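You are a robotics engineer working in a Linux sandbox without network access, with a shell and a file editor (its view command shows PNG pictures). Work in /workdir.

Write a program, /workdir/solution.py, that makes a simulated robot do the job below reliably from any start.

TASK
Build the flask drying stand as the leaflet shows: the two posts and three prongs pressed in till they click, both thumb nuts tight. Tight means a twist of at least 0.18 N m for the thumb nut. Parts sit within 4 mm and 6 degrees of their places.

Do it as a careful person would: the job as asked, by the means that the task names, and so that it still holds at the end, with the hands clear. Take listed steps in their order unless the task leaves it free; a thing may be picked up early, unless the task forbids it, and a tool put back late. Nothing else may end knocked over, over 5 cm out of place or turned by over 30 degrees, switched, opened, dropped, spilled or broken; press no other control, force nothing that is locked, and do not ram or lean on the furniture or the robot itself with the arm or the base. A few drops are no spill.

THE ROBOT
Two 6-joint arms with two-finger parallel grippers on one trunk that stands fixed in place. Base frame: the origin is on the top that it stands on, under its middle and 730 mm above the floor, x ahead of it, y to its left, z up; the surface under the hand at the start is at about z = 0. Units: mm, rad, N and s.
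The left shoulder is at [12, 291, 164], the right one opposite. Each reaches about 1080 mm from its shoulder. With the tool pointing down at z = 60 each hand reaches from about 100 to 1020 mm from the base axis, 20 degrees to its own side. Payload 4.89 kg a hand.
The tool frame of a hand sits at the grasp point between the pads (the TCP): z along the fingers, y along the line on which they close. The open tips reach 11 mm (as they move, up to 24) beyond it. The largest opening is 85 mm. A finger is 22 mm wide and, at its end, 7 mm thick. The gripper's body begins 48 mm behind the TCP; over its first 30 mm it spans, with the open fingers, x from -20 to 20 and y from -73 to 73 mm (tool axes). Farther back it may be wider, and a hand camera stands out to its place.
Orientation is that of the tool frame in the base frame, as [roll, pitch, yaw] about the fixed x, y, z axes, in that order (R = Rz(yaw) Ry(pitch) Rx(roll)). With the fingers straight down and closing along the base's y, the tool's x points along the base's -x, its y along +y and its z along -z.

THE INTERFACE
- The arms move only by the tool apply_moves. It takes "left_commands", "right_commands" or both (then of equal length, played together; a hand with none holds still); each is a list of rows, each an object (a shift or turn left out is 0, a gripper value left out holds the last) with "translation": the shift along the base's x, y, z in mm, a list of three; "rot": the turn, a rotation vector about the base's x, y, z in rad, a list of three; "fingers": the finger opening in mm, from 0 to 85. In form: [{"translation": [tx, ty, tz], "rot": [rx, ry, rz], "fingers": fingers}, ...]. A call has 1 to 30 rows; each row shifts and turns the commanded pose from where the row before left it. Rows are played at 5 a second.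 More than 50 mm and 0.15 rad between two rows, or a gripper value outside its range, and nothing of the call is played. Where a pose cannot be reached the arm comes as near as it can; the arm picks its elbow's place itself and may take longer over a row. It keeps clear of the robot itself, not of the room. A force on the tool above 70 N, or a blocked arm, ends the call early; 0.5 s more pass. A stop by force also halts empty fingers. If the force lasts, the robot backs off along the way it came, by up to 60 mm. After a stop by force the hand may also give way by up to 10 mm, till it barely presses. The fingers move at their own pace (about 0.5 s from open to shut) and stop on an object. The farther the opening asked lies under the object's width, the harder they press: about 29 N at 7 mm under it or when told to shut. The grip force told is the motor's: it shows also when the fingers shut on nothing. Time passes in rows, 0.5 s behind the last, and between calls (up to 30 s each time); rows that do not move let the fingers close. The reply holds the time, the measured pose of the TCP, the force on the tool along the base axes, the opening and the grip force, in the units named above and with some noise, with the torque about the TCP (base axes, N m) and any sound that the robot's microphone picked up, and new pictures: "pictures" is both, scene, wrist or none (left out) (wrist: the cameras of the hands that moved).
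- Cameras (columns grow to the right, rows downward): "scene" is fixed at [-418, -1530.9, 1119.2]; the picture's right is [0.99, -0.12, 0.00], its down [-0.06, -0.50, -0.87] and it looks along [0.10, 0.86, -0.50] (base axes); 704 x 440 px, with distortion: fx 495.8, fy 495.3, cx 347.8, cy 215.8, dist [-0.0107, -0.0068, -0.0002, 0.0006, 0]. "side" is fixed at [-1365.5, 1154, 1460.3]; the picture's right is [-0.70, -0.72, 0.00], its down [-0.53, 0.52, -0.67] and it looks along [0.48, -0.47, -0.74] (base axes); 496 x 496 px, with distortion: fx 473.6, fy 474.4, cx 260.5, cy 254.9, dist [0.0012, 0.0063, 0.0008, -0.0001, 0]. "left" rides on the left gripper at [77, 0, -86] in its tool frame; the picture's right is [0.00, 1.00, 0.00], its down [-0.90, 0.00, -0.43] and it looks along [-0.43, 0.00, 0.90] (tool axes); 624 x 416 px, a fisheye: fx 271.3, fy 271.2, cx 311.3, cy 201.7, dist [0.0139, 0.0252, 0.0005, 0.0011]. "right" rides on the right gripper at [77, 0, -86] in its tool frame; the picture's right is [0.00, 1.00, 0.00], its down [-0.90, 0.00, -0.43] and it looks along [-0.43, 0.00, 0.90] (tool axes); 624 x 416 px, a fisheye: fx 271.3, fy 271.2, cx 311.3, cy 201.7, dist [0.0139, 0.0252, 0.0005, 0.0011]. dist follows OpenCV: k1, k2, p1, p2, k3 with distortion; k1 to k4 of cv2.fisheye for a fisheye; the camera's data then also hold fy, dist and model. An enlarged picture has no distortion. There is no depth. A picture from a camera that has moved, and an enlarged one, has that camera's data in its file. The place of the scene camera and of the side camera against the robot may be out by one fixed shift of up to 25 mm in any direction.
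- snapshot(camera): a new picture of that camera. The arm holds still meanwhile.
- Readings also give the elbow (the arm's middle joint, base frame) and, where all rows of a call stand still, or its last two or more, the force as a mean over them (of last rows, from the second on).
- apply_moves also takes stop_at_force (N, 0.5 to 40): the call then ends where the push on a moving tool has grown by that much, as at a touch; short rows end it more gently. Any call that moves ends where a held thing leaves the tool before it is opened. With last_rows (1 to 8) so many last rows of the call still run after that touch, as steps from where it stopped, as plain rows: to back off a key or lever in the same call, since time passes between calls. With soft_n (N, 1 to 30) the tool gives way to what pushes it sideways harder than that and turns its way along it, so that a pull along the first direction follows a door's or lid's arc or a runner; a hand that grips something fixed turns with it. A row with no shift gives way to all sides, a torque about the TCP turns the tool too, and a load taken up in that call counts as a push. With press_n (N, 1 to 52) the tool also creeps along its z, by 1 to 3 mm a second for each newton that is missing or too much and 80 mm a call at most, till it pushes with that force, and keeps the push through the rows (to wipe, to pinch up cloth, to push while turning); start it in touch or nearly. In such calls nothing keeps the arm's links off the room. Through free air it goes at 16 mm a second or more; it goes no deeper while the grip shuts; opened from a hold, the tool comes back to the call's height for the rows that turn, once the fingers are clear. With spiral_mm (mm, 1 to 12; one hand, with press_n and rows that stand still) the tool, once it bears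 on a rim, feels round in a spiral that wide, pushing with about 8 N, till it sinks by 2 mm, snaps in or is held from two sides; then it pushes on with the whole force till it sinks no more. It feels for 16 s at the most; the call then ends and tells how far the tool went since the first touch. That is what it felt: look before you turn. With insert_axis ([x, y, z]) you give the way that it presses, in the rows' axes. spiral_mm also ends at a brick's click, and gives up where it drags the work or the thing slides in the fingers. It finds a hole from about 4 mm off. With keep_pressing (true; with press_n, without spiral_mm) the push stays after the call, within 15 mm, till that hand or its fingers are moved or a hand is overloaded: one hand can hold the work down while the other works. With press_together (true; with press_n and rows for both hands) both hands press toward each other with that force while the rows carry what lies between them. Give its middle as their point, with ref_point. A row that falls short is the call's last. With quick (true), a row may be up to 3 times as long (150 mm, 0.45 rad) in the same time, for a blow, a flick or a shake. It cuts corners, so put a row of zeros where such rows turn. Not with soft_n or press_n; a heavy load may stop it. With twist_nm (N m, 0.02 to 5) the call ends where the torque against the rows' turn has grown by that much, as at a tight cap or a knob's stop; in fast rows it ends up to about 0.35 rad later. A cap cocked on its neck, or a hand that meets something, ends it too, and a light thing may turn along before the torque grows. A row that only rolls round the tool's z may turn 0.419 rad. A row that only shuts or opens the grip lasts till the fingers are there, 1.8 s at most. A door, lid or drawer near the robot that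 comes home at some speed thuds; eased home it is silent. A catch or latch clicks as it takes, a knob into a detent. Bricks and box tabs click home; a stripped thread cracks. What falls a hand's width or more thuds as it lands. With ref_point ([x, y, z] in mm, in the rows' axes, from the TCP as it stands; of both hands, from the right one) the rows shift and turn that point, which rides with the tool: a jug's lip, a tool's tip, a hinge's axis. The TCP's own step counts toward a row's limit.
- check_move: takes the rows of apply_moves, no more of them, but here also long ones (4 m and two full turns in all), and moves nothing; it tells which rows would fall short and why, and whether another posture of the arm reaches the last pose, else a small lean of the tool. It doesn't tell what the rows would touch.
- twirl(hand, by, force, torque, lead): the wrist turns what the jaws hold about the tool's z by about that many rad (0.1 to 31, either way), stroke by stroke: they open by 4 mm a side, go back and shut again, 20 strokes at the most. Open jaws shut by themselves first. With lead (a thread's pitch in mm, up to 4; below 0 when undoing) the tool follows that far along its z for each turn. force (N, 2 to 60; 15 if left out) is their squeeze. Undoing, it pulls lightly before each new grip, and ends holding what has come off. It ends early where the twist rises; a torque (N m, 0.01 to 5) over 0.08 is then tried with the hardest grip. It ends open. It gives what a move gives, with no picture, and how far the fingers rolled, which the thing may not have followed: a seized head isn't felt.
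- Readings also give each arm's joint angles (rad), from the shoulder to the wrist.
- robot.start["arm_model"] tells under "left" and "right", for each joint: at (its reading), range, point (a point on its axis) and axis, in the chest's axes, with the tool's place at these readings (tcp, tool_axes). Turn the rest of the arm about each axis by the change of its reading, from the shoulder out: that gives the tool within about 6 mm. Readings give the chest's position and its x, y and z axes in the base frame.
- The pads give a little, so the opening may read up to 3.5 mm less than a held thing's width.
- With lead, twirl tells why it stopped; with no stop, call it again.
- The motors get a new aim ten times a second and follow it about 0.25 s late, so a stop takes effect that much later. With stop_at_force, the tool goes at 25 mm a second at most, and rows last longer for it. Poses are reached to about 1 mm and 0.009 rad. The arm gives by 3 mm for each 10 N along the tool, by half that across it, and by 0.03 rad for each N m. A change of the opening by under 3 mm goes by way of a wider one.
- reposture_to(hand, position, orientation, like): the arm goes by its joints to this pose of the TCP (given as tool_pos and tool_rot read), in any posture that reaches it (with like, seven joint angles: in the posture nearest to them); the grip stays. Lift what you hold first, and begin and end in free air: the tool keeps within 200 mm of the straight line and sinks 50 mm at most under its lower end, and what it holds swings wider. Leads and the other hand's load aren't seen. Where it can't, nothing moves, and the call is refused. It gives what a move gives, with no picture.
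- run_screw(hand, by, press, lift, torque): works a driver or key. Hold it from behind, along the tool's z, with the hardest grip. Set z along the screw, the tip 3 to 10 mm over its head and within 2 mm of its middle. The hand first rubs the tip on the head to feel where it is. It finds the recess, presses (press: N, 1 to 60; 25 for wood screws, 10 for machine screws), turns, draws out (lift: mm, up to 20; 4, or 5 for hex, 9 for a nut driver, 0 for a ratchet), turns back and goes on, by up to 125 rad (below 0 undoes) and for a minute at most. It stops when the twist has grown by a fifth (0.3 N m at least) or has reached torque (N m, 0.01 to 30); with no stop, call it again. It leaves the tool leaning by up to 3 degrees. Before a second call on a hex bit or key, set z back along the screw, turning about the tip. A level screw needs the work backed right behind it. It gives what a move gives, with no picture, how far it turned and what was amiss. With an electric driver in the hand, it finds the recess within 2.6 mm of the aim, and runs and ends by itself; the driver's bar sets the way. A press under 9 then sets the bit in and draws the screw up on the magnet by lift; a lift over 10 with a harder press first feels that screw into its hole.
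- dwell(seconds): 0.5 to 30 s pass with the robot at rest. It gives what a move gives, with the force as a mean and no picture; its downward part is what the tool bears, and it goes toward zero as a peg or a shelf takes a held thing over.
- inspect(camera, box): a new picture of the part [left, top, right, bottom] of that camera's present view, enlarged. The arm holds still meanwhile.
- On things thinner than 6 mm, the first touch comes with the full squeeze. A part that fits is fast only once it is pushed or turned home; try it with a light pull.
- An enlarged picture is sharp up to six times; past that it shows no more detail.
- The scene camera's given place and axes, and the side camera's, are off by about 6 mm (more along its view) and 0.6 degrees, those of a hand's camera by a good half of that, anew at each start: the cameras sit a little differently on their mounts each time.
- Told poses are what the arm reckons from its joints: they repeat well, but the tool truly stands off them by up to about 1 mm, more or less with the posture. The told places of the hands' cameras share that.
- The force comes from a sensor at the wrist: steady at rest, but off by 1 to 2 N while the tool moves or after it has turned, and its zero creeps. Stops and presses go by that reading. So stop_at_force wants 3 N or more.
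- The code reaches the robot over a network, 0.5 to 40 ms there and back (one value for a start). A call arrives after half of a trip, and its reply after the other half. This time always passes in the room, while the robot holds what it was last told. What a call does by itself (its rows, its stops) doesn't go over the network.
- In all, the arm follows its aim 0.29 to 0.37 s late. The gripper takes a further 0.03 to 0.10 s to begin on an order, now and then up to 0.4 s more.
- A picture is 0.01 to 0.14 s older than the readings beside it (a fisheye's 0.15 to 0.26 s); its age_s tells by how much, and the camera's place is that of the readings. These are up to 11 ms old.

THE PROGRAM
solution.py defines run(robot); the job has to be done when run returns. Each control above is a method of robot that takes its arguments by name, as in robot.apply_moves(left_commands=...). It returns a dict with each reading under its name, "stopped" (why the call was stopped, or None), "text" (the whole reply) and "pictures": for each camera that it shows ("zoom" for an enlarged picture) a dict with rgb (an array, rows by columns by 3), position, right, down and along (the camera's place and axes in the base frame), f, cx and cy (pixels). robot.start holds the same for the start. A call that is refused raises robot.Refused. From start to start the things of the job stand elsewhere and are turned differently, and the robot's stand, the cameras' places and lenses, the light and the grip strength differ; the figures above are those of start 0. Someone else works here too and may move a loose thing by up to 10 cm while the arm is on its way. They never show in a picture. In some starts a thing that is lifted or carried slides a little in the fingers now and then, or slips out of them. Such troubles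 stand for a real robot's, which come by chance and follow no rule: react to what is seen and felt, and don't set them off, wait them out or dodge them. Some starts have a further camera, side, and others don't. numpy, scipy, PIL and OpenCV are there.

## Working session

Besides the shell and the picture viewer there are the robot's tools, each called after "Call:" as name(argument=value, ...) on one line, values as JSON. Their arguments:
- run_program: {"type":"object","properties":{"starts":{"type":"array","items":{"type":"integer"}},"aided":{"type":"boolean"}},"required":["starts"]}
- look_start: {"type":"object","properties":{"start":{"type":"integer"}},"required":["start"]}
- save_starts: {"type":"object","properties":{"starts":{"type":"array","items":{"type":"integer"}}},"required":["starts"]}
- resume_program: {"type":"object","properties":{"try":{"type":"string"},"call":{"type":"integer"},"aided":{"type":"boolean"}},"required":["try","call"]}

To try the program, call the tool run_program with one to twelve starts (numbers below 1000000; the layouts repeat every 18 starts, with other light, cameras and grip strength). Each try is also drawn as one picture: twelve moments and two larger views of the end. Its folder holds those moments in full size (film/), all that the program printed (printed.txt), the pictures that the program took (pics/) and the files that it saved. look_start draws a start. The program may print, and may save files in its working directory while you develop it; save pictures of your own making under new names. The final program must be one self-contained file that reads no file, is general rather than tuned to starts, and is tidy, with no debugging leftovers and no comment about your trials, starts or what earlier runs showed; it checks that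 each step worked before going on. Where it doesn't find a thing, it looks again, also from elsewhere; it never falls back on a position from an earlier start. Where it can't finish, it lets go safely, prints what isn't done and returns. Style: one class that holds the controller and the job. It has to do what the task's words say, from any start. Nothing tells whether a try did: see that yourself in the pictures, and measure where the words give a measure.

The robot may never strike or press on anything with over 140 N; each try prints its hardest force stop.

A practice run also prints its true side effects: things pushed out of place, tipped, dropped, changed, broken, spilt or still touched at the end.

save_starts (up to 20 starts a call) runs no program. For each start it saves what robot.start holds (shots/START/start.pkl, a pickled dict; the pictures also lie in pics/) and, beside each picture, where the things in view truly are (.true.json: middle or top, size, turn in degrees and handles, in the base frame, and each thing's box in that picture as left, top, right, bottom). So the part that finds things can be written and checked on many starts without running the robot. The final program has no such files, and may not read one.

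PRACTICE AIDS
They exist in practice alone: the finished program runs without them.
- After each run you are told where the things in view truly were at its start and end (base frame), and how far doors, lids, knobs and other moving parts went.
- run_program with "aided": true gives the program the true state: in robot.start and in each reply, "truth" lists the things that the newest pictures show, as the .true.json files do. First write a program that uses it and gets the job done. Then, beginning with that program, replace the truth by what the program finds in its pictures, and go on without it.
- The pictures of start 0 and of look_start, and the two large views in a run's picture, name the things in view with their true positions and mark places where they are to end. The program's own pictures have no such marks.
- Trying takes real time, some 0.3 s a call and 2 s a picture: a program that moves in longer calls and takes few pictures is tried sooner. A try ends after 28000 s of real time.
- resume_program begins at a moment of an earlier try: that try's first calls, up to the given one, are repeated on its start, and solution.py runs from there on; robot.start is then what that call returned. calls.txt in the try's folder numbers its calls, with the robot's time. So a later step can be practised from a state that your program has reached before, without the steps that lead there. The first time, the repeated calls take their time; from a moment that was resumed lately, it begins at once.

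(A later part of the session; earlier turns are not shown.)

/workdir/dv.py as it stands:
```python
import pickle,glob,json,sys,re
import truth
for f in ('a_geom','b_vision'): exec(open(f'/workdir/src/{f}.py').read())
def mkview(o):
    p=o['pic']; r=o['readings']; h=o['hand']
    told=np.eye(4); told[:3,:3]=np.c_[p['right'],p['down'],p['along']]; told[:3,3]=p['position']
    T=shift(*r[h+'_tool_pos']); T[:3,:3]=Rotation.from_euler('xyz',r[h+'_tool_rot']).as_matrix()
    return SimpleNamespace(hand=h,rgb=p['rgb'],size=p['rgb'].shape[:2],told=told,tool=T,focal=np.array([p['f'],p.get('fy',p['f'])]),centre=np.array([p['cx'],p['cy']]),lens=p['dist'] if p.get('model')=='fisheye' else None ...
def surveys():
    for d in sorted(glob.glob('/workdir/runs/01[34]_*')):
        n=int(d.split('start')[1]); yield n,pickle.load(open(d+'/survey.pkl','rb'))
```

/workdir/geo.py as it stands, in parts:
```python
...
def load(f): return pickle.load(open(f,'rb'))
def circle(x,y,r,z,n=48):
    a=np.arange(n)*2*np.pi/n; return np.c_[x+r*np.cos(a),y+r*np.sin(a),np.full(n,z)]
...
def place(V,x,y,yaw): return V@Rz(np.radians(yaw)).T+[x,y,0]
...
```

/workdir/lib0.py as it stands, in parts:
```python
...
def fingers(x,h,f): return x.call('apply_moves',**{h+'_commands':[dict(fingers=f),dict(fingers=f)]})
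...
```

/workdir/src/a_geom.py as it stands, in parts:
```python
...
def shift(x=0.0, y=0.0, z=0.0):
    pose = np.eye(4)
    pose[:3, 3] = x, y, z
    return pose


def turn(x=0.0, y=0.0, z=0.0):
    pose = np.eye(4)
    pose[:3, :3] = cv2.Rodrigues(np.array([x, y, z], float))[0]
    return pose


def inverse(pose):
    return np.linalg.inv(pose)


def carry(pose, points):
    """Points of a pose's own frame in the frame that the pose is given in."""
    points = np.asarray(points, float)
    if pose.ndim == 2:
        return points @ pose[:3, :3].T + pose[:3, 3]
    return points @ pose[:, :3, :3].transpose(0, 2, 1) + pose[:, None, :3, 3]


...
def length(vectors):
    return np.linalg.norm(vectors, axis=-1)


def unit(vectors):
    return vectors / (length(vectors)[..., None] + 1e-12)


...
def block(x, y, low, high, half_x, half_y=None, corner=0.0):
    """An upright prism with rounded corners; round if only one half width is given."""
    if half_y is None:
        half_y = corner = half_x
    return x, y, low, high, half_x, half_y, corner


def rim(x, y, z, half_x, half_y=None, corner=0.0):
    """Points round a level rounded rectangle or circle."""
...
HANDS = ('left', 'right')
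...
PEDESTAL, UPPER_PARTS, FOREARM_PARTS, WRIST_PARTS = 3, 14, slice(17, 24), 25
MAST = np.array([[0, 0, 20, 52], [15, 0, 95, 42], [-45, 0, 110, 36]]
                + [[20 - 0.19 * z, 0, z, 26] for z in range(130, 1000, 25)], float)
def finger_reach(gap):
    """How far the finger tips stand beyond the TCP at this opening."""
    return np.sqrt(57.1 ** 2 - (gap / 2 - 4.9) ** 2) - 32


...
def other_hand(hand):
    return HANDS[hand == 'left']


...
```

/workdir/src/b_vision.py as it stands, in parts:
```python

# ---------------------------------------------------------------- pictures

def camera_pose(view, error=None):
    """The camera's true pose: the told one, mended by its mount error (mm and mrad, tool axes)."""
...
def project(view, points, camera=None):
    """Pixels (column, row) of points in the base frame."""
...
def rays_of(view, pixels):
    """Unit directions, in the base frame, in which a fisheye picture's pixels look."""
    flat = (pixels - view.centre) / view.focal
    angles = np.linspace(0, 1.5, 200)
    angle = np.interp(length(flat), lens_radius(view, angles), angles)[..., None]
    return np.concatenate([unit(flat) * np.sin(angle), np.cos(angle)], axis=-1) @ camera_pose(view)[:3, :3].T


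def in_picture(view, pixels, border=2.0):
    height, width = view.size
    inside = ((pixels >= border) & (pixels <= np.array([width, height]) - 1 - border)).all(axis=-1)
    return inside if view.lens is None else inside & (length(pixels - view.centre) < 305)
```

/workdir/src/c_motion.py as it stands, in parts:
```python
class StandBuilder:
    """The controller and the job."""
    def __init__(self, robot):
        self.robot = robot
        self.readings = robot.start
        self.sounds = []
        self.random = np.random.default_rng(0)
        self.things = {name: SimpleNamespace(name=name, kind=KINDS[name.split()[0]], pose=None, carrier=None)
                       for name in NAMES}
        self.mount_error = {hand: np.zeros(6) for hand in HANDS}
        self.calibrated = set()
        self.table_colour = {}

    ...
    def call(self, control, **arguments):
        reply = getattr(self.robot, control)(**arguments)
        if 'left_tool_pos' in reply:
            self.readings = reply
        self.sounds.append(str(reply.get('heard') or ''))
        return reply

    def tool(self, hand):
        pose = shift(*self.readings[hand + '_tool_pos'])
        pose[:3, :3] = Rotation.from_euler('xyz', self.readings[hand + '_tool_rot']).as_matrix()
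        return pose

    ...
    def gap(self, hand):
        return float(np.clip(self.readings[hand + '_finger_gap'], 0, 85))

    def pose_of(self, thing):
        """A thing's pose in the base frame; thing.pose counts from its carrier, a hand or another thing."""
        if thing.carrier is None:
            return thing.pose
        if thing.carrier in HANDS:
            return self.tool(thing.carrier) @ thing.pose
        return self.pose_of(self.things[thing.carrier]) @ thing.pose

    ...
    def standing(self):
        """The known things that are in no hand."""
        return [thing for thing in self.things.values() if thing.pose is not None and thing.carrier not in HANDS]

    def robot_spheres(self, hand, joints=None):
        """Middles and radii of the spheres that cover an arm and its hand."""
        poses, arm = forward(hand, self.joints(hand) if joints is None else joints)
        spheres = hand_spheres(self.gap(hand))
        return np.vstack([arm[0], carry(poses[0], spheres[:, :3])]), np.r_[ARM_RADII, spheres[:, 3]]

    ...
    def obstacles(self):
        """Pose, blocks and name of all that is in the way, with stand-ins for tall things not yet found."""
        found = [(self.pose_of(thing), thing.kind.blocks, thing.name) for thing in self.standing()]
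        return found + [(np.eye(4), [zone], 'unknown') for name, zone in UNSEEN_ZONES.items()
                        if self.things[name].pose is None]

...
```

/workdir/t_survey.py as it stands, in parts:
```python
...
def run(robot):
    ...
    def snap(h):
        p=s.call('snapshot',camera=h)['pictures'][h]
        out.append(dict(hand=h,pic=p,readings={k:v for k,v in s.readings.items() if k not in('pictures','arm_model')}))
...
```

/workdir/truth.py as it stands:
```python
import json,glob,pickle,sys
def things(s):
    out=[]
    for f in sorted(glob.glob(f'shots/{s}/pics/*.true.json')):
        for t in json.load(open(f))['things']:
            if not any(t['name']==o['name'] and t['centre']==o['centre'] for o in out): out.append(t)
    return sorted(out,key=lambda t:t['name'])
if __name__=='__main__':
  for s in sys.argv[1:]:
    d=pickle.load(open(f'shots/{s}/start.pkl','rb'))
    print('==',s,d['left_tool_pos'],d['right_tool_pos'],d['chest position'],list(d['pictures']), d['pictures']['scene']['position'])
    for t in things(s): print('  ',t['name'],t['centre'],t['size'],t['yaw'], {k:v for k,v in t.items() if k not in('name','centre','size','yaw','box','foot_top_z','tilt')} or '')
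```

View /workdir/v/a.png

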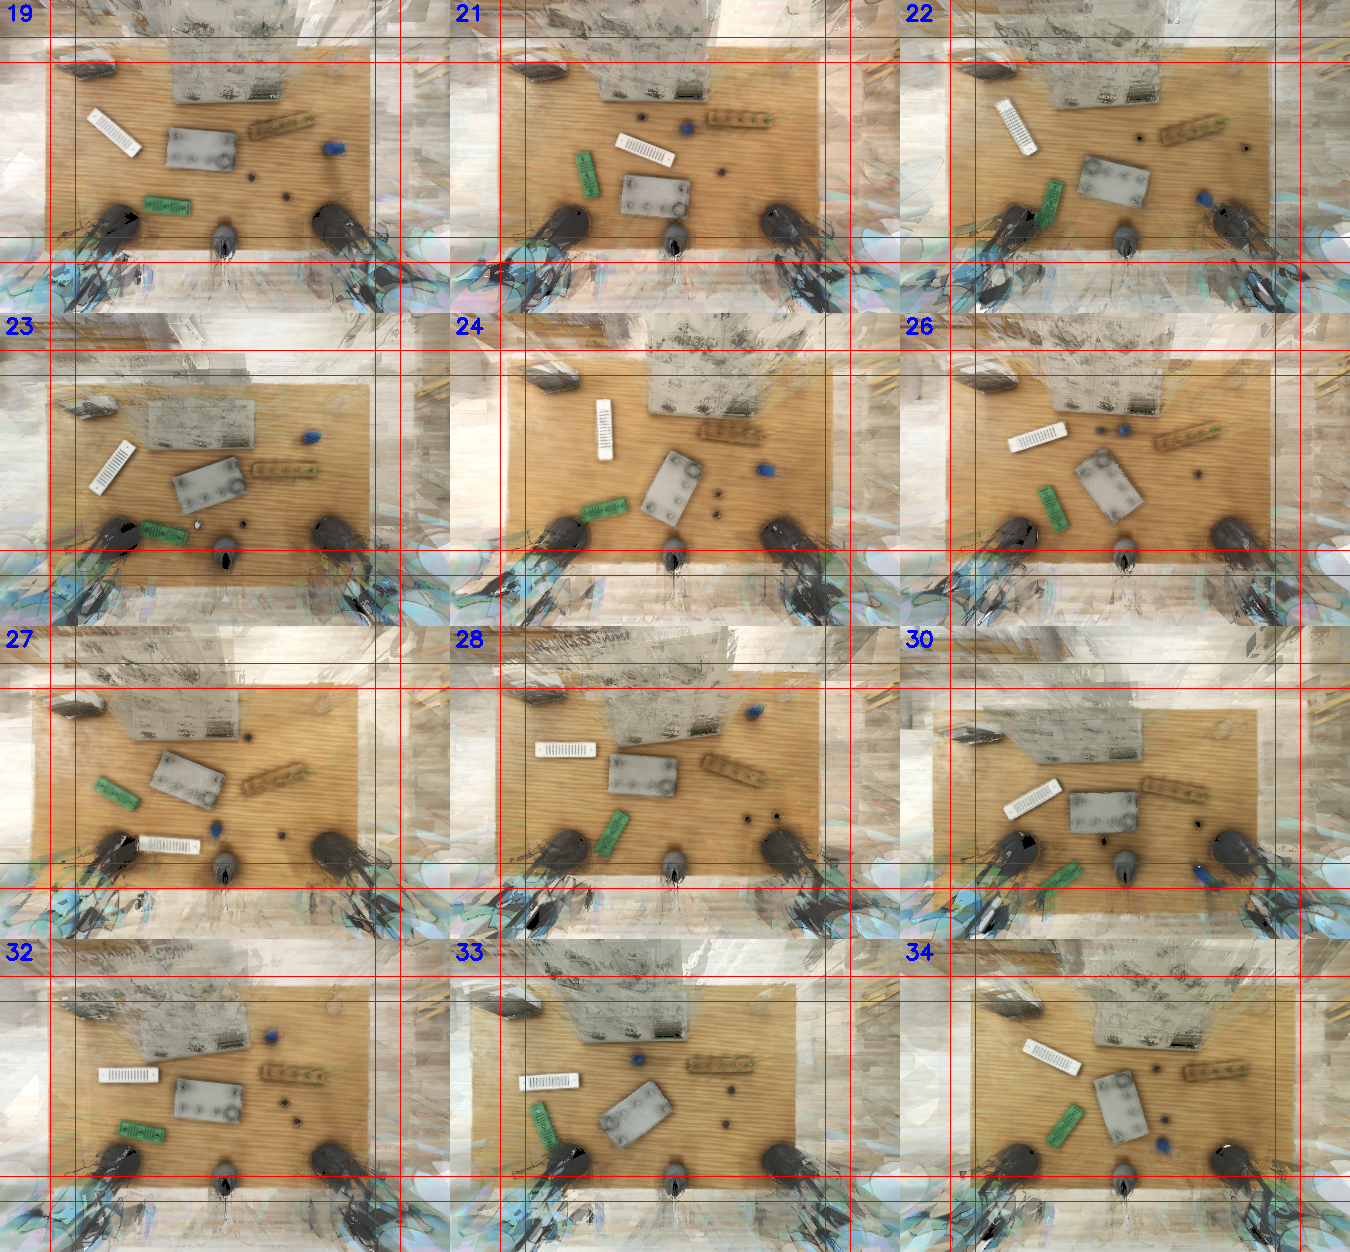

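```bash
cd /workdir; cat > d2.py <<'E'
from dv import *
import collections
np.set_printoptions(suppress=True,precision=2,linewidth=200)
D=collections.defaultdict(list); crops=[]; TC=[]
for n,S in surveys():
    th=truth.things(n%18)
    for o in S:
        v=mkview(o); im=cv2.GaussianBlur(v.rgb.astype(np.float32),(0,0),0.6)+8
        r,g,b=im.transpose(2,0,1); m=(r>1.12*g)&(g>1.2*b)&(r>60)
        t=np.median(im[m],0); TC.append(np.r_[t-8,m.mean()])
        L=np.log(im/t); F=np.stack([L.mean(2),L[...,0]-L[...,1],L[...,2]-L[...,1]],-1)
        def at(T,p):
            uv=project(v,carry(T,np.array([p],float)))[0]
            if in_picture(v,uv) and uv[1]<225: return F[int(round(uv[1])),int(round(uv[0]))],uv
            return None,None
        for t_ in th:
            T=shift(*t_['centre'][:2])@turn(z=np.radians(t_['yaw'])); nm=t_['name']
            for key,ps in {'drying stand base':[('base',(0,10,24)),('base',(40,45,24)),('socket',(100,45,40))],'draining grid':[('grid',(65,19,10)),('grid',(0,-19,10))],'slotted shelf':[('shelf',(88,0,10)),('shelf',(-88,0,10)),('wood',(0,60,0))],'brush cup':[('cup',(0,0,45))],'thumb nut':[('nut',(0,0,14)),('wood',(35,0,0)),('wood',(-35,0,0))],'flask prong':[('cap',(0,0,122)),('collar',(0,0,23))],'square post':[('posttop',(0,0,131))],'drying stand leaflet':[('leaf',(x,-96+z*.51,z)) for x in(-190,-60,0,80) for z in(10,80,150)],'peg holder':[('holder',(25,12,18))]}.get(nm,[]):
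                f,uv=at(T,ps)
                if f is not None:
                    D[key].append(f)
                    if key=='nut' and n==23 and t_['centre'][1]>0: crops.append(cv2.resize(cv2.getRectSubPix(v.rgb,(50,50),tuple(uv)),None,fx=3,fy=3)[:,:,::-1])
for k,a in D.items():
    p=np.percentile(a,[2,10,50,90,98],axis=0); print(f'{k:8s}',len(a),'L',p[:,0],'a',p[:,1],'b',p[:,2])
print(np.percentile(TC,[0,10,50,90,100],axis=0))
cv2.imwrite('v/a.png',np.hstack(crops))
E
python3 d2.py
```

```text
base     306 L [0.18 0.2  0.27 0.34 0.37] a [-0.25 -0.24 -0.22 -0.19 -0.16] b [0.3  0.31 0.33 0.35 0.36]
socket   148 L [-2.79 -2.73 -2.35 -1.39 -0.95] a [-0.34 -0.29 -0.23 -0.17 -0.14] b [0.26 0.3  0.36 0.44 0.47]
leaf     1317 L [-0.87 -0.28  0.1   0.27  0.33] a [-0.23 -0.21 -0.18 -0.14 -0.11] b [0.13 0.22 0.27 0.29 0.31]
cap      315 L [-0.94 -0.76 -0.4  -0.12  0.01] a [-0.98 -0.94 -0.82 -0.54 -0.25] b [-0.62 -0.55 -0.41 -0.26 -0.14]
collar   373 L [-2.03 -1.68 -1.05 -0.38  0.25] a [-0.87 -0.22  0.02  0.12  0.2 ] b [-0.46 -0.23 -0.02  0.15  0.34]
holder   109 L [-0.75 -0.47 -0.12  0.    0.08] a [-0.44 -0.05  0.03  0.07  0.08] b [-0.36 -0.15 -0.07 -0.    0.25]
shelf    217 L [0.34 0.43 0.56 0.62 0.66] a [-0.26 -0.24 -0.22 -0.19 -0.17] b [0.3  0.34 0.36 0.39 0.41]
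wood     602 L [-0.41 -0.22 -0.04  0.12  0.26] a [-0.12 -0.05  0.01  0.05  0.06] b [-0.08 -0.05 -0.01  0.06  0.24]
posttop  245 L [-0.09  0.06  0.33  0.54  0.59] a [-0.26 -0.24 -0.21 -0.16 -0.04] b [0.13 0.29 0.35 0.39 0.4 ]
cup      109 L [-2.75 -2.67 -2.36 -0.52 -0.31] a [-0.84 -0.76 -0.42 -0.23 -0.16] b [0.41 0.51 0.75 0.92 1.08]
nut      241 L [-1.66 -1.48 -1.17 -0.88 -0.77] a [-0.3  -0.28 -0.23 -0.17 -0.07] b [0.16 0.29 0.36 0.39 0.41]
grid     170 L [-0.5  -0.25 -0.11  0.01  0.12] a [-0.76 -0.73 -0.67 -0.48 -0.32] b [-0.02 -0.    0.04  0.09  0.2 ]
[[127.83 102.42  65.93   0.18]
 [149.1  118.66  76.43   0.25]
 [169.48 134.27  87.35   0.31]
 [193.63 156.15 105.01   0.38]
 [221.85 182.76 126.21   0.41]]
```

View /workdir/v/a.png

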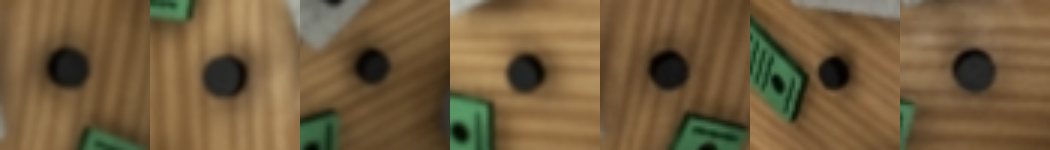

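```bash
cd /workdir; cat > src/b_parts.py <<'E'


# ---------------------------------------------------------------- the things of the job
#
# Each kind has its origin under its middle, z up as it stands in the finished stand.
# blocks: its bulk. probes: groups of points that show a colour. edges: convex outlines,
# each with the cue that tells its inside from its outside. turns: its symmetry about z.
# rests: the ways it can lie on the table. width, spots: where the pads take it.

def points(xs, ys, zs):
    return np.array(list(product(xs, ys, zs)), float)


def hull(*rims):
    return np.vstack(rims)


def kind(blocks, probes, edges=(), turns=1, rests=(np.eye(4),), width=0.0, spots=()):
    corners = np.vstack([rim(x, y, z, a, b, corner) for x, y, low, high, a, b, corner in blocks for z in (low, high)])
    rests = [shift(z=-carry(rest, corners)[:, 2].min()) @ rest for rest in rests]
    return SimpleNamespace(blocks=blocks, probes=probes, edges=edges, turns=turns, rests=rests, width=width,
                           spots=spots, corners=corners, middle=(corners.min(axis=0) + corners.max(axis=0)) / 2)


SQUARE_SOCKETS = ((-100, 45), (100, 45))
ROUND_SOCKETS = ((-95, -36), (-30, -36), (35, -36))
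RING = (97, -36)
PLATE_TOP = 24.0
UPRIGHT, ON_SIDE, UPSIDE_DOWN = np.eye(4), turn(y=np.pi / 2), turn(y=np.pi)
GRID_SLOTS = (-82, -49, -38, -27, -16, 16, 27, 38, 49, 82)

KINDS = {
    'leaflet': kind(
        [block(0, z / 4, 0, z + 30, 212, 98 - z / 4) for z in range(0, 265, 30)],
        [('pale', carry(shift(y=-94) @ turn(x=-0.47), points(xs, [0], zs)))
         for xs, zs in ((range(-190, 191, 38), [12]), ([-200], [30, 70, 110]), ([200], [30, 70, 110]),
                        (range(-150, 151, 50), [70, 110, 150]))]
        + [('wood', points(range(-190, 191, 38), [-108], [0]))]
        + [('wood', points([x], [-98, -90, -82], [0])) for x in (-226, 226)]),
    'base': kind(
        [block(0, 0, 0, PLATE_TOP, 130, 75, 3), block(*RING, 0, 33, 28)]
        + [block(x, y, 0, 52, 11.2, 11.2, 5) for x, y in SQUARE_SOCKETS]
        + [block(x, y, 0, 40, 8.9) for x, y in ROUND_SOCKETS],
        [('pale', np.vstack([points([-65, -20, 20, 65], [8, 35, 66], [24]), points([-121, 121], [8], [24]),
                             points([-120, -62, 2, 60], [-67], [24])])),
         ('dark', np.array([[x, y, 42] for x, y in SQUARE_SOCKETS] + [[x, y, 33] for x, y in ROUND_SOCKETS], float))],
        [(hull(*[rim(x, y, z, 11.15, 11.15, 5) for z in (24, 52)]), 'dark') for x, y in SQUARE_SOCKETS]
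        + [(hull(rim(x, y, 24, 8.9), rim(x, y, 38.3, 8.9), rim(x, y, 39.8, 7.9)), 'dark') for x, y in ROUND_SOCKETS]
        + [(hull(rim(*RING, 24, 28), rim(*RING, 33, 28)), 'dark'),
           (hull(*[rim(0, 0, z, 130, 75, 2) for z in (1, 23.5)]), 'cool')]),
    'holder': kind([block(0, 0, 0, 19, 125, 25)], []),
    'grid': kind(
        [block(0, 0, 0, 10, 91, 28)],
        [('green', np.vstack([points([-65, 0, 65], [-19, 19], [10]), points([-87, -32, 32, 87], [-24, 24], [10])]))],
        [(hull(rim(0, 0, 0, 91, 28), rim(0, 0, 10, 91, 28)), 'green')]
        + [(rim(x, 0, 10, 9.45), 'gap in green') for x in (-65, 0, 65)],
        turns=2, width=56, spots=[(x, 0, 5) for x in (0, -30, 30, -60, 60)]),
    'shelf': kind(
        [block(0, 0, 0, 10, 118, 28)],
        [('pale', np.vstack([points([-111, -88, 88, 111], [-20, 20], [10]), points([-44, 0, 44], [-24, 24], [10])]))],
        [(rim(0, 0, 10, 118, 28), 'white')] + [(rim(x, 0, 9.8, 3.5), 'gap in white') for x in (-100, 100)]
        + [(rim(12.5 * k, 0, 10, 1.9, 20.8), 'gap in white') for k in (-6, -3, 0, 3, 6)],
        turns=2, width=56, spots=[(x, 0, 5) for x in (0, -30, 30, -60, 60)]),
    'cup': kind(
        [block(0, 0, 0, 70, 24)],
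        [('blue', rim(0, 0, 68, 20)[::4]), ('blue or dark', points([-10, 10], [-10, 10], [50, 66]))],
        [(rim(0, 0, 69.6, 24), 'blue'), (rim(0, 0, 69.6, 21), 'gap in white')],
        turns=24, width=48, spots=[(0, 0, 55)]),
    'nut': kind(
        [block(0, 0, 0, 18, 14)],
        [('dark', np.vstack([rim(0, 0, 10, 10)[::6], [[0, 0, 10]]]))],
        [(hull(rim(0, 0, 0.7, 13.8), rim(0, 0, 17.2, 13.8)), 'dark')],
        turns=24, width=28, spots=[(0, 0, 9)]),
    'post': kind(
        [block(0, 0, 0, 125, 7, 7, 1), block(0, 0, 125, 146, 3)],
        [('pale', np.vstack([points([-4, 4], [-4, 4], [125]), [[0, 0, 132]]]))],
        [(rim(0, 0, 125, 7, 7, 1), 'white'), (hull(rim(0, 0, 131, 2.9), rim(0, 0, 144.5, 2.9), rim(0, 0, 146, 2)), 'white')],
        turns=4, width=14, spots=[(0, 0, 107)]),
    'prong': kind(
        [block(0, 0, 0, 102, 4), block(0, 0, 12.7, 25, 7.7), block(0, 0, 102, 128.5, 6.5)],
        [('green', points([0], [0], [110, 116, 122])), ('not green', rim(0, 0, 116, 24)[::6]),
         ('dark', rim(0, 0, 20, 5)[::8])],
        [(hull(rim(0, 0, 102, 6.5), *[rim(0, 0, 124.5 + 4 * np.sin(a), 2.5 + 4 * np.cos(a))
                                      for a in np.linspace(0, np.pi / 2, 5)]), 'green'),
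         (hull(rim(0, 0, 12.7, 7.7), rim(0, 0, 24, 7.7), rim(0, 0, 25, 6.7)), 'dark')],
        turns=24, width=13.5, spots=[(0, 0, 116)]),
}

IN_HOLDER = {'post 1': shift(-100, 0, 5), 'post 2': shift(-50, 0, 5),
             'prong 1': shift(0, 0, 6), 'prong 2': shift(50, 0, 6), 'prong 3': shift(100, 0, 6)}
NAMES = ['leaflet', 'base', 'holder', 'grid', 'shelf', 'cup', 'nut 1', 'nut 2'] + list(IN_HOLDER)
TABLE = (-220.0, 780.0, -720.0, 840.0)
TRAVEL_FLOOR = 195.0
UNSEEN_ZONES = {'leaflet': [block(600, 0, 0, 270, 190, 430)],
                'holder': [block(330, y, 0, 155, 100, 170) for y in (-440, 440)]}


def span(blocks):
    """Radius of a ball about a thing's origin that holds all its blocks."""
    return max(np.sqrt((abs(x) + a) ** 2 + (abs(y) + b) ** 2 + high ** 2) for x, y, _, high, a, b, _ in blocks)


def spheres_of(shape, pose):
    """Spheres (x, y, z, radius) that fill a thing at this pose."""
    spheres = []
    for x, y, low, high, half_x, half_y, _ in shape.blocks:
        half = np.array([half_x, half_y, (high - low) / 2])
        radius = half.min()
        axes = [np.linspace(radius - size, size - radius, 1 + int(np.ceil((size - radius) / max(radius, 9))))
                for size in half]
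        middles = carry(pose, points(*axes) + [x, y, (low + high) / 2])
        spheres.append(np.c_[middles, np.full(len(middles), radius + 1)])
    return np.vstack(spheres)


def surround(shape, rest):
    """Probes of bare table round a thing that rests on it in this way."""
    corners = carry(rest, shape.corners)
    low, high = corners.min(axis=0), corners.max(axis=0)
    half = (high - low)[:2] / 2 + 7 + min(high[2], 30) / 4
    around = [[x * half[0], side * half[1]] for x in (-0.6, 0, 0.6) for side in (-1, 1)]
    around += [[side * half[0], y * half[1]] for y in (-0.6, 0, 0.6) for side in (-1, 1)]
    return 'wood', np.c_[around + (low + high)[:2] / 2, np.full(12, min(high[2] / 2, 10))]
E
cat >> src/b_vision.py <<'E'


def distance_to_hit(origin, rays, pose, blocks):
    """How far each ray goes till it meets one of a thing's blocks, taken as boxes; inf if never."""
    reach, result = span(blocks), np.full(len(rays), np.inf)
    towards = pose[:3, 3] - origin
    near = np.flatnonzero(rays @ towards > np.sqrt(max(towards @ towards - reach ** 2, 0)) - 1e9 * (length(towards) < reach))
    start, step = -towards @ pose[:3, :3], 1 / (rays[near] @ pose[:3, :3] + 1e-12)
    for x, y, low, high, half_x, half_y, _ in blocks:
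        first = ([x - half_x, y - half_y, low] - start) * step
        second = ([x + half_x, y + half_y, high] - start) * step
        enter, leave = np.minimum(first, second).max(axis=1), np.maximum(first, second).min(axis=1)
        result[near] = np.where((enter < leave) & (enter > 0), np.minimum(result[near], enter), result[near])
    return result


def free_sight(view, rays, occluders):
    """How far one sees along each ray; nothing counts as seen in front of the hand's own fingers."""
    origin = camera_pose(view)[:3, 3]
    towards = view.spheres[:, :3] - origin
    along = rays @ towards.T
    touch = np.sqrt(np.maximum(length(towards) ** 2 - view.spheres[:, 3] ** 2, 1.0))
    depth = np.where(along > touch, along - view.spheres[:, 3], np.inf).min(axis=1)
    for pose, blocks in occluders:
        depth = np.minimum(depth, distance_to_hit(origin, rays, pose, blocks))
    return np.where(np.isfinite(distance_to_hit(origin, rays, view.tool, view.fingers)), 0.0, depth)


def finger_blocks(gap):
    """The outline of the gripper as its camera sees it, in the tool frame."""
    tip, half = finger_reach(gap), gap / 2
    blocks = [block(0, 0, -105, -46, 22, 48)]
    for side in (-1, 1):
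        blocks += [block(0, side * (half + 4), tip - 40, tip + 1, 12, 5),
                   block(0, side * (half + 10), tip - 44, tip - 12, 12, 6),
                   block(0, side * (half + 17), tip - 75, tip - 36, 17, 20),
                   block(0, side * (42 + 0.2 * gap), -90, tip - 56, 21, 30)]
    return blocks


def in_sight(view, points, occluders):
    towards = points - camera_pose(view)[:3, 3]
    return in_picture(view, project(view, points)) & (free_sight(view, unit(towards), occluders) > length(towards) - 0.3)


WOOD = np.array([1.246, 1.0, 0.712], np.float32)


def table_colour(rgb):
    """The colour of the table's wood in a picture, or None if too little of it shows."""
    pixels = rgb[::3, ::3].reshape(-1, 3).astype(np.float32) + 8
    red, green, blue = pixels.T
    wood = pixels[(red > 1.12 * green) & (green > 1.2 * blue) & (red > 60)]
    return np.median(wood, axis=0) if len(wood) > 0.04 * len(pixels) else None


def ramp(values, low, high):
    return np.clip((values - low) / (high - low), 0, 1)


def colour_maps(image):
    """For each colour name, how much each pixel of a balanced picture is of it."""
    red, green, blue = np.log(image).transpose(2, 0, 1)
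    light = (red + green + blue) / 3
    maps = {'green': ramp(green - np.maximum(red, blue), 0.06, 0.18),
            'blue': ramp(blue - np.maximum(red, green), 0.1, 0.28)}
    plain, warm = (1 - maps['green']) * (1 - maps['blue']), ramp(red - blue, 0.18, 0.36)
    maps['wood'] = plain * warm * ramp(light, -1.2, -0.8)
    maps['pale'] = plain * (1 - warm) * ramp(light, -0.7, -0.35)
    maps['dark'] = plain * ramp(-light, 0.5, 0.85)
    maps['not green'] = 1 - maps['green']
    maps['blue or dark'] = np.maximum(maps['blue'], maps['dark'])
    return maps


def match(view, probes, occluders, area, yaws, cell=3.0):
    """Lays probes on the table in all these places and yaws; gives the best few as (score, pose)."""
    reach = int(max(abs(spots[:, :2]).sum(axis=1).max() for _, spots in probes) / cell) + 2
    xs, ys = (np.arange(low, high + cell, cell) for low, high in (area[:2], area[2:]))
    wide = [np.arange(-reach, len(axis) + reach) * cell + axis[0] for axis in (xs, ys)]
    height, width = view.size
    coarse = np.stack(np.meshgrid(np.arange(0, width + 3, 3.0), np.arange(0, height + 3, 3.0)), axis=-1)
    depth = free_sight(view, rays_of(view, coarse).reshape(-1, 3), occluders).reshape(coarse.shape[:2])
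    levels, layers = {}, {}

    def layer(colour, level):
        """The colour at this height as the real part, whether it is in sight as the imaginary part."""
        if level not in levels:
            plane = np.stack(np.broadcast_arrays(wide[0][:, None], wide[1], level), axis=-1)
            pixels = project(view, plane).astype(np.float32)
            limit = cv2.remap(depth.astype(np.float32), pixels / 3, None, cv2.INTER_NEAREST)
            levels[level] = pixels, in_picture(view, pixels) & (limit > length(plane - camera_pose(view)[:3, 3]) - 3)
        if (colour, level) not in layers:
            pixels, seen = levels[level]
            layers[colour, level] = (cv2.remap(view.colours[colour], pixels, None, cv2.INTER_LINEAR) + 1j) * seen
        return layers[colour, level]

    scores = np.zeros((len(yaws), len(xs), len(ys)), np.float32)
    for score, yaw in zip(scores, yaws):
        shares, sight = [], 0.0
        for colour, spots in probes:
            total = np.zeros(score.shape, np.complex64)
            for x, y, z in carry(turn(z=yaw), spots):
                i, j = reach + round(x / cell), reach + round(y / cell)
                total += layer(colour, round(z / cell) * cell)[i:i + len(xs), j:j + len(ys)]
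            shares.append((total.real + 0.25) / (total.imag + 0.5) if len(spots) > 1 else total.real)
            sight = sight + total.imag / len(spots) / len(probes)
        score[:] = (np.mean(shares, axis=0) + np.min(shares, axis=0)) / 2 * ramp(sight, 0.3, 0.65)
    found = []
    for _ in range(3):
        k, i, j = np.unravel_index(scores.argmax(), scores.shape)
        best, near = scores[k, i, j], int(15 / cell)
        rows, columns = slice(max(0, i - near), i + near + 1), slice(max(0, j - near), j + near + 1)
        turned = (np.asarray(yaws) - yaws[k] + np.pi) % (2 * np.pi) - np.pi
        weights = np.maximum(scores[:, rows, columns] - best + 0.06, 0) * (abs(turned) < 0.25)[:, None, None]
        weights /= weights.sum()
        x, y = weights.sum(axis=(0, 2)) @ xs[rows], weights.sum(axis=(0, 1)) @ ys[columns]
        found.append((float(best), shift(x, y) @ turn(z=yaws[k] + weights.sum(axis=(1, 2)) @ turned)))
        scores[:, rows, columns] = 0
    return found


CUES = {
    'dark': lambda r, g, b: -(r + g + b) / 3,
    'white': lambda r, g, b: b,
    'gap in white': lambda r, g, b: -b,
    'green': lambda r, g, b: 2.4 * (g - r) / (r + g + b + 0.4),
    'gap in green': lambda r, g, b: 2 * (r - g),
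    'blue': lambda r, g, b: 1.8 * (b - r) / (r + g + b + 0.4),
    'cool': lambda r, g, b: 2.4 * (b - r) / (r + g + b + 0.4),
}
STEP_FILTER = np.arange(-4, 5) * np.exp(-np.arange(-4, 5) ** 2 / 8.0)
STEP_FILTER = (STEP_FILTER / STEP_FILTER[5:].sum()).astype(np.float32)[None]


def outline_samples(view, corners):
    """Points along the outline of a convex body as the camera sees it, and the way on from each."""
    camera = camera_pose(view)
    towards = unit(corners - camera[:3, 3])
    ahead = unit(towards.mean(axis=0))
    side = unit(np.cross(ahead, camera[:3, 1]))
    flat = towards @ np.c_[side, np.cross(ahead, side)] / np.maximum(towards @ ahead, 0.05)[:, None]
    order = cv2.convexHull((1000 * flat).astype(np.float32), returnPoints=False)[:, 0]
    first, second = corners[order], corners[np.roll(order, -1)]
    walked = np.r_[0, np.cumsum(length(towards[np.roll(order, -1)] - towards[order]))]
    count = int(np.clip(walked[-1] * view.focal[0] / 3, 8, 120))
    at = (np.arange(count) + 0.5) * walked[-1] / count
    index = np.searchsorted(walked, at) - 1
    share = (at - walked[index]) / (walked[index + 1] - walked[index])
    return first[index] + share[:, None] * (second - first)[index], unit(second - first)[index]


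def measure_edges(view, edges, pose, occluders, radius):
    """Looks across each outline, this many mm each way, for the step that its cue names."""
    parts = [outline_samples(view, carry(pose, corners)) for corners, _ in edges]
    group = np.repeat(np.arange(len(edges)), [len(spots) for spots, _ in parts])
    spots, ways = (np.vstack(column) for column in zip(*parts))
    share = 1 / np.bincount(group)[group]
    seen = in_sight(view, spots, occluders)
    if not seen.any():
        return None
    spots, ways, group, share = spots[seen], ways[seen], group[seen], share[seen]
    pixels = project(view, spots)
    tangent = unit(project(view, spots + 0.2 * ways) - pixels)
    normal = tangent[:, ::-1] * [1, -1]
    middles = np.array([carry(pose, corners).mean(axis=0) for corners, _ in edges])[group]
    normal *= np.sign(((pixels - project(view, spots + 0.02 * (middles - spots))) * normal).sum(axis=1))[:, None]
    scale = view.focal[0] / length(spots - camera_pose(view)[:3, 3])
    window = np.maximum(radius * scale, 1.6)
    pace = np.maximum(0.5, np.maximum(window / 18, scale / 12))
    offsets = pace[:, None] * np.arange(-24, 25)
    across = pixels[:, None] + offsets[..., None] * normal[:, None]
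    profile = sum(cv2.remap(view.image, (across + side * (pace[:, None] * tangent)[:, None]).astype(np.float32), None,
                            cv2.INTER_LINEAR, borderMode=cv2.BORDER_REPLICATE) for side in (-2, 0, 2)) / 3
    steps = np.zeros(offsets.shape, np.float32)
    for index in np.unique(group):
        colours, cue = profile[group == index], edges[index][1]
        if cue is None:
            steps[group == index] = length(cv2.filter2D(colours, -1, STEP_FILTER)) / 1.2
        else:
            steps[group == index] = -cv2.filter2D(CUES[cue](*colours.transpose(2, 0, 1)), -1, STEP_FILTER)
    liking = np.where(abs(offsets) <= window[:, None], 1 - 0.4 * (offsets / window[:, None]) ** 2, 0)
    peaks = (steps >= np.roll(steps, 1, axis=1)) & (steps >= np.roll(steps, -1, axis=1))
    best, each = np.clip((steps * liking * peaks).argmax(axis=1), 1, 47), np.arange(len(spots))
    before, strength, after = (steps[each, best + step] for step in (-1, 0, 1))
    offset = offsets[each, best] + pace * np.clip((after - before) / (4 * strength - 2 * (before + after) + 1e-6), -1, 1)
    found = (strength > 0.07) & (abs(offset) <= window + 0.5)
    return SimpleNamespace(view=view, spots=carry(inverse(pose), spots), normal=normal, scale=scale, found=found,
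                           target=pixels + offset[:, None] * normal, share=share / len(edges), group=group,
                           weight=found * ramp(strength, 0.04, 0.25))


def fit_pose(views, edges, guess, spread, occluders, frame=None, radii=(5, 3, 2, 1.2, 0.8, 0.8), mount=None):
    """Shifts and turns a thing till its outlines lie on the edges in the views.

    spread: how far it may be from the guess along and about the axes of frame (mm, rad).
    mount: if given, the camera's mount error is fitted too, starting from this value.
    """
    frame = shift(*guess[:3, 3]) if frame is None else frame
    within = inverse(frame) @ guess
    spread = np.r_[spread, [] if mount is None else [8, 8, 12, 10, 10, 10]]
    state = np.zeros(len(spread))

    def pose_at(state):
        change = state * spread
        return frame @ shift(*change[:3]) @ turn(*change[3:6]) @ within

    def misses(state, found):
        error = None if mount is None else mount + (state * spread)[6:]
        pose = pose_at(state)
        return np.concatenate([((project(one.view, carry(pose, one.spots), camera_pose(one.view, error)) - one.target)
                                * one.normal).sum(axis=1) / one.scale for one in found])

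    for radius in radii:
        found = [measure_edges(view, edges, pose_at(state), occluders, radius) for view in views]
        found = [one for one in found if one is not None]
        if not found:
            return SimpleNamespace(pose=guess, quality=0.0, seen=0.0, mount=mount)
        scale, weight, share = (np.concatenate([getattr(one, key) for one in found]) for key in ('scale', 'weight', 'share'))
        noise = 0.1 + 0.3 / scale
        for _ in range(3):
            miss = misses(state, found)
            slopes = np.stack([misses(state + 1e-3 * step, found) - miss for step in np.eye(len(state))], axis=1) / 1e-3
            trust = weight * np.sqrt(share * len(edges)) / noise ** 2 / (1 + (miss / np.maximum(noise, radius / 4)) ** 2) ** 2
            knowledge = (slopes.T * trust) @ slopes + np.eye(len(state))
            state = state - np.linalg.solve(knowledge, (slopes.T * trust) @ miss + state)
        if mount is not None:
            for view in views:
                view.error = mount + (state * spread)[6:]
    good = np.concatenate([one.found for one in found]) & (abs(misses(state, found)) < 0.25 + 2 * noise)
    return SimpleNamespace(pose=pose_at(state), quality=float(share @ good / share.sum()), seen=float(share.sum() / len(views)),
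                           mount=views[0].error, doubt=np.sqrt(np.diag(np.linalg.inv(knowledge))) * spread)
E
cat > src/d_see.py <<'E'

    # ------------------------------------------------------------ seeing

    def view_from(self, hand, picture):
        told = shift(*picture['position'])
        told[:3, :3] = np.c_[picture['right'], picture['down'], picture['along']]
        fisheye = picture.get('model') == 'fisheye'
        if fisheye:
            colour = table_colour(picture['rgb'])
            self.table_colour[hand] = self.table_colour.get(hand, 140 * WOOD) if colour is None else colour
        image = (cv2.GaussianBlur(picture['rgb'].astype(np.float32), (0, 0), 0.6) + 8) * (WOOD / self.table_colour[hand])
        own, other = (np.column_stack(self.robot_spheres(name)) for name in (hand, other_hand(hand)))
        return SimpleNamespace(
            hand=hand, told=told, tool=self.tool(hand), error=self.mount_error[hand], size=image.shape[:2],
            focal=np.array([picture['f'], picture.get('fy', picture['f'])]), centre=np.array([picture['cx'], picture['cy']]),
            lens=picture['dist'] if fisheye else None, image=image, colours=colour_maps(image) if fisheye else None,
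            spheres=np.vstack([own[:WRIST_PARTS], other, MAST]) + [0, 0, 0, 4], fingers=finger_blocks(self.gap(hand)))

    def snapshot(self, hand):
        return self.view_from(hand, self.call('snapshot', camera=hand)['pictures'][hand])

    def enlarge(self, view, spots):
        """An enlarged picture of these points, or the view itself where that would gain little."""
        pixels = project(view, spots)
        low, high = pixels.min(axis=0), pixels.max(axis=0)
        size = max((high - low).max() + 16, 70)
        if size > 280:
            return view
        corner = np.clip((low + high - size) / 2, 0, np.array(view.size[::-1]) - size)
        box = [int(value) for value in (*corner, *(corner.astype(int) + int(size)))]
        return self.view_from(view.hand, self.call('inspect', camera=view.hand, box=box)['pictures']['zoom'])

    def riders(self, thing):
        return [other for other in self.things.values() if other.carrier == thing.name]

    def occluders(self, *left_out):
        return [(self.pose_of(thing), thing.kind.blocks) for thing in self.things.values()
                if self.known(thing) and not any(thing is other for other in left_out)]

    def known(self, thing):
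        return thing.pose is not None and (thing.carrier not in self.things or self.known(self.things[thing.carrier]))

    def probes_of(self, thing, view):
        """A thing's probes with those of what rides on it, less those that the riders hide."""
        riders, groups = self.riders(thing), {}
        for part in [thing] + riders:
            for index, (colour, spots) in enumerate(part.kind.probes):
                spots = spots if part is thing else carry(part.pose, spots)
                if riders and self.known(thing):
                    towards = carry(thing.pose, spots) - camera_pose(view)[:3, 3]
                    hits = [distance_to_hit(camera_pose(view)[:3, 3], unit(towards), self.pose_of(rider), rider.kind.blocks)
                            for rider in riders if rider is not part]
                    spots = spots[np.min(hits + [length(towards)], axis=0) >= length(towards)]
                groups.setdefault((part.name.split()[0], index, colour), []).extend(spots)
        return [(key[2], np.array(spots)) for key, spots in groups.items() if len(spots) > 1]

    def edges_of(self, thing):
        """A thing's outlines; the holder, wood on wood, is told by those of its pegs."""
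        return thing.kind.edges or [(carry(rider.pose, corners), cue) for rider in self.riders(thing)
                                    for corners, cue in rider.kind.edges]

    def candidates(self, thing, view, reach=None):
        """Poses on the table at which the view shows a thing's colours, best first; reach: about its last place."""
        probes, found = self.probes_of(thing, view), []
        if reach is None or thing.pose is None:
            area, close = TABLE, False
        else:
            x, y = self.pose_of(thing)[:2, 3]
            area, close = (x - reach, x + reach, y - reach, y + reach), reach < 30
        occluders = self.occluders(thing, *self.riders(thing))
        for rest in [self.pose_of(thing)] if close else thing.kind.rests:
            if close:
                rest = shift(-x, -y) @ rest
            upright = abs(rest[2, 2]) > 0.9
            yaws = np.arange(0, 2 * np.pi / (thing.kind.turns if upright else 1), np.radians(4.5))
            if close or thing.name == 'leaflet':
                yaws = np.arange(-3, 4) * 0.03 if close else np.arange(-2.1, -1.0, 0.035)
            if thing.kind.turns > 4 and upright:
                yaws = [0.0]
            laid = [(colour, carry(rest, spots)) for colour, spots in probes]
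            if thing.kind.edges and thing.carrier is None:
                level = turn(z=np.arctan2(rest[1, 0], rest[0, 0]) if upright else np.arctan2(rest[1, 2], rest[0, 2]))
                colour, spots = surround(thing.kind, level.T @ rest)
                laid.append((colour, carry(level, spots)))
            cell = 2.0 if close else 4.0 if span(thing.kind.blocks) > 140 else 3.0
            found += [(score, place @ rest) for score, place in match(view, laid, occluders, area, yaws, cell)]
        return sorted(found, key=lambda one: -one[0])
E
python3 - <<'E'
s=open('/workdir/src/c_motion.py').read()
s=s.replace("""if thing.pose is not None and thing.carrier not in HANDS]""","""if self.known(thing) and thing.carrier not in HANDS]""")
s=s.replace("(np.eye(4), [zone], 'unknown')","(np.eye(4), zone, 'unknown')")
s=s.replace("""        self.mount_error =""","""        for name, pose in IN_HOLDER.items():
            self.things[name].pose, self.things[name].carrier = pose, 'holder'
        self.mount_error =""")
open('/workdir/src/c_motion.py','w').write(s)
E
cat > dv.py <<'E'
import pickle,glob,json,sys,re,time,os
os.environ['OMP_NUM_THREADS']='1'; os.environ['OPENBLAS_NUM_THREADS']='1'
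import truth
exec(compile(''.join(open(f).read() for f in sorted(glob.glob('/workdir/src/*.py'))),'/workdir/main.py','exec'))
open('/workdir/main.py','w').write(''.join(open(f).read() for f in sorted(glob.glob('/workdir/src/*.py'))))
np.set_printoptions(suppress=True,precision=2,linewidth=200)
def surveys():
    for d in sorted(glob.glob('/workdir/runs/01[34]_*')):
        n=int(d.split('start')[1]); yield n,pickle.load(open(d+'/survey.pkl','rb'))
def builder(readings): return StandBuilder(SimpleNamespace(start=readings))
TN={'leaflet':'drying stand leaflet','base':'drying stand base','holder':'peg holder','grid':'draining grid','shelf':'slotted shelf','cup':'brush cup','nut':'thumb nut','post':'square post','prong':'flask prong'}
def yaw_of(T): return np.degrees(np.arctan2(T[1,0],T[0,0]))
def draw(view,edges,pose,im=None,col=(255,0,255)):
    if im is None: im=np.clip(view.image*130,0,255).astype(np.uint8)[:,:,::-1].copy()
    for c,_ in edges:
        for u in project(view,outline_samples(view,carry(pose,c))[0]):
            if abs(u).max()<5000: cv2.circle(im,(int(u[0]*16),int(u[1]*16)),8,col,-1,cv2.LINE_AA,4)
    return im
E
cat > d3.py <<'E'
from dv import *
import collections
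R=collections.defaultdict(list); tt=collections.Counter()
part=int(sys.argv[1])
for n,S in list(surveys())[part::2]:
    th=truth.things(n%18)
    for k,o in list(enumerate(S))[::2] if n%2 else list(enumerate(S))[1::2]:
        s=builder(o['readings']); v=s.view_from(o['hand'],o['pic'])
        for name in NAMES[:7]:
            thing=s.things[name]; t=time.time(); c=s.candidates(thing,v); tt[name]+=time.time()-t
            tr=[t for t in th if t['name']==TN[name.split()[0]]]
            if name=='holder' and not tr:
                pr=sorted([t for t in th if t['name']=='flask prong'],key=lambda t:-t['centre'][1]); tr=pr[:1]
            for j,(sc,T) in enumerate(c):
                t=min(tr,key=lambda t:length(T[:2,3]-t['centre'][:2])); e=T[:2,3]-t['centre'][:2]
                per=360/thing.kind.turns; dy=0 if per<20 else (yaw_of(T)-t['yaw']+per/2)%per-per/2
                el=turn(z=-np.radians(t['yaw']))[:2,:2]@e
                R[name].append((n,k,j,sc,length(e),dy,*el))
                if j==0 and sc>0.7 and length(e)<25: thing.pose=T
pickle.dump((dict(R),tt),open(f'd3_{part}.pkl','wb'))
E
cat > d3r.py <<'E'
from dv import *
A,B=[pickle.load(open(f'd3_{p}.pkl','rb')) for p in(0,1)]
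for name in A[0]:
    a=np.array(A[0][name]+B[0][name]); ok=(a[:,4]<25)&(abs(a[:,5])<12); top=a[:,2]==0; N=top.sum()
    g=a[ok&top]; b=a[~ok&((a[:,4]>45)|top)]
    print(name,f'{(A[1][name]+B[1][name])/N:.2f}s',N,'top true',len(g),'score',np.percentile(g[:,3],[5,25,50,90]),'err',np.percentile(g[g[:,3]>.6,4],[50,90,100]),'yaw',np.percentile(abs(g[g[:,3]>.6,5]),[50,90,100]),'bias',np.median(g[:,6:8],0))
    print('    false',[(int(r[0]),int(r[1]),round(r[3],2),int(r[4]),int(r[5])) for r in b[np.argsort(-b[:,3])[:6]].tolist()])
E
time (python3 d3.py 0 & python3 d3.py 1; wait); python3 d3r.py
```

```text
leaflet 0.35s 91 top true 49 score [0.7  0.79 0.87 0.94] err [ 4.91 10.59 15.61] yaw [0.76 2.17 6.16] bias [-0.38 -2.62]
    false [(23, 2, 0.83, 739, 17), (23, 2, 0.81, 675, 5), (33, 4, 0.78, 899, -23), (30, 9, 0.77, 672, 6), (23, 8, 0.77, 486, 0), (35, 2, 0.77, 130, -4)]
base 0.33s 91 top true 78 score [0.89 0.96 0.96 0.96] err [ 4.11  7.5  14.2 ] yaw [0.56 1.06 2.5 ] bias [-0.41  0.39]
    false [(19, 0, 0.78, 48, -179), (34, 1, 0.77, 54, 91), (32, 1, 0.77, 57, 135), (33, 12, 0.77, 63, 0), (23, 6, 0.75, 55, -92), (26, 9, 0.75, 63, -82)]
holder 0.78s 91 top true 46 score [0.63 0.85 0.91 0.96] err [ 3.78  8.47 14.21] yaw [1.   1.5  4.36] bias [ 0.35 -0.64]
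    false [(21, 2, 0.94, 90, -179), (32, 5, 0.93, 91, -179), (33, 2, 0.93, 109, -179), (33, 4, 0.86, 100, -180), (24, 11, 0.83, 55, -45), (30, 13, 0.75, 142, -177)]
grid 0.24s 91 top true 58 score [0.85 0.94 0.97 0.98] err [ 4.84  8.94 19.26] yaw [0.5  1.52 4.83] bias [0.   0.81]
    false [(26, 5, 0.83, 26, -1), (19, 10, 0.77, 45, 1), (22, 13, 0.76, 48, -4), (22, 11, 0.76, 48, 0), (24, 5, 0.76, 49, 0), (34, 11, 0.75, 50, 8)]
shelf 0.25s 91 top true 54 score [0.75 0.87 0.97 0.98] err [ 5.18  8.02 12.25] yaw [0.51 1.64 5.29] bias [1.3  0.74]
    false [(23, 0, 0.84, 256, -44), (32, 13, 0.82, 995, -87), (34, 7, 0.82, 25, 1), (22, 13, 0.82, 1048, -26), (23, 0, 0.82, 225, 38), (23, 0, 0.82, 261, -42)]
cup 0.16s 91 top true 54 score [0.82 0.85 0.87 0.94] err [ 8.23 16.07 20.43] yaw [0. 0. 0.] bias [ 1.83 -0.64]
    false [(19, 0, 0.94, 75, 0), (30, 9, 0.9, 31, 0), (30, 13, 0.88, 59, 0), (19, 4, 0.87, 54, 0), (22, 13, 0.87, 52, 0), (27, 12, 0.86, 25, 0)]
nut 1 0.08s 91 top true 77 score [0.97 0.98 0.98 0.98] err [ 5.15  8.53 12.6 ] yaw [0. 0. 0.] bias [ 0.6  -0.09]
    false [(23, 0, 0.97, 236, 0), (33, 6, 0.97, 191, 0), (35, 6, 0.96, 156, 0), (32, 13, 0.96, 213, 0), (34, 7, 0.96, 135, 0), (35, 4, 0.96, 222, 0)]
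real	1m49.134s
user	3m11.176s
sys	0m8.438s
```

```bash
cd /workdir; cat > d4.py <<'E'
from dv import *
ims=[]
U,V=np.meshgrid(np.arange(-240,240.),np.arange(330,-30,-1.))
for n,S in list(surveys())[:12:2]:
    t=[t for t in truth.things(n%18) if 'leaflet' in t['name']][0]; T=shift(*t['centre'][:2])@turn(z=np.radians(t['yaw']))
    best=[]
    for k in (2,3,8,11):
        o=S[k]; v=builder(o['readings']).view_from(o['hand'],o['pic'])
        P=carry(T@shift(y=-94)@turn(x=-0.47),np.stack([U,0*U,V],-1)); uv=project(v,P).astype(np.float32)
        im=cv2.remap(np.clip(v.image*130,0,255).astype(np.uint8),uv,None,1)[:,:,::-1].copy()
        for x in(-210,210): cv2.line(im,(x+240,0),(x+240,400),(0,0,255),1)
        for z in(0,297): cv2.line(im,(0,330-z),(480,330-z),(0,0,255),1)
        ims.append(im)
cv2.imwrite('v/a.png',cv2.resize(np.vstack([np.hstack(ims[i:i+4]) for i in range(0,16,4)]),None,fx=.8,fy=.8,interpolation=cv2.INTER_AREA))
E
python3 d4.py
```

```text
(no output)
```

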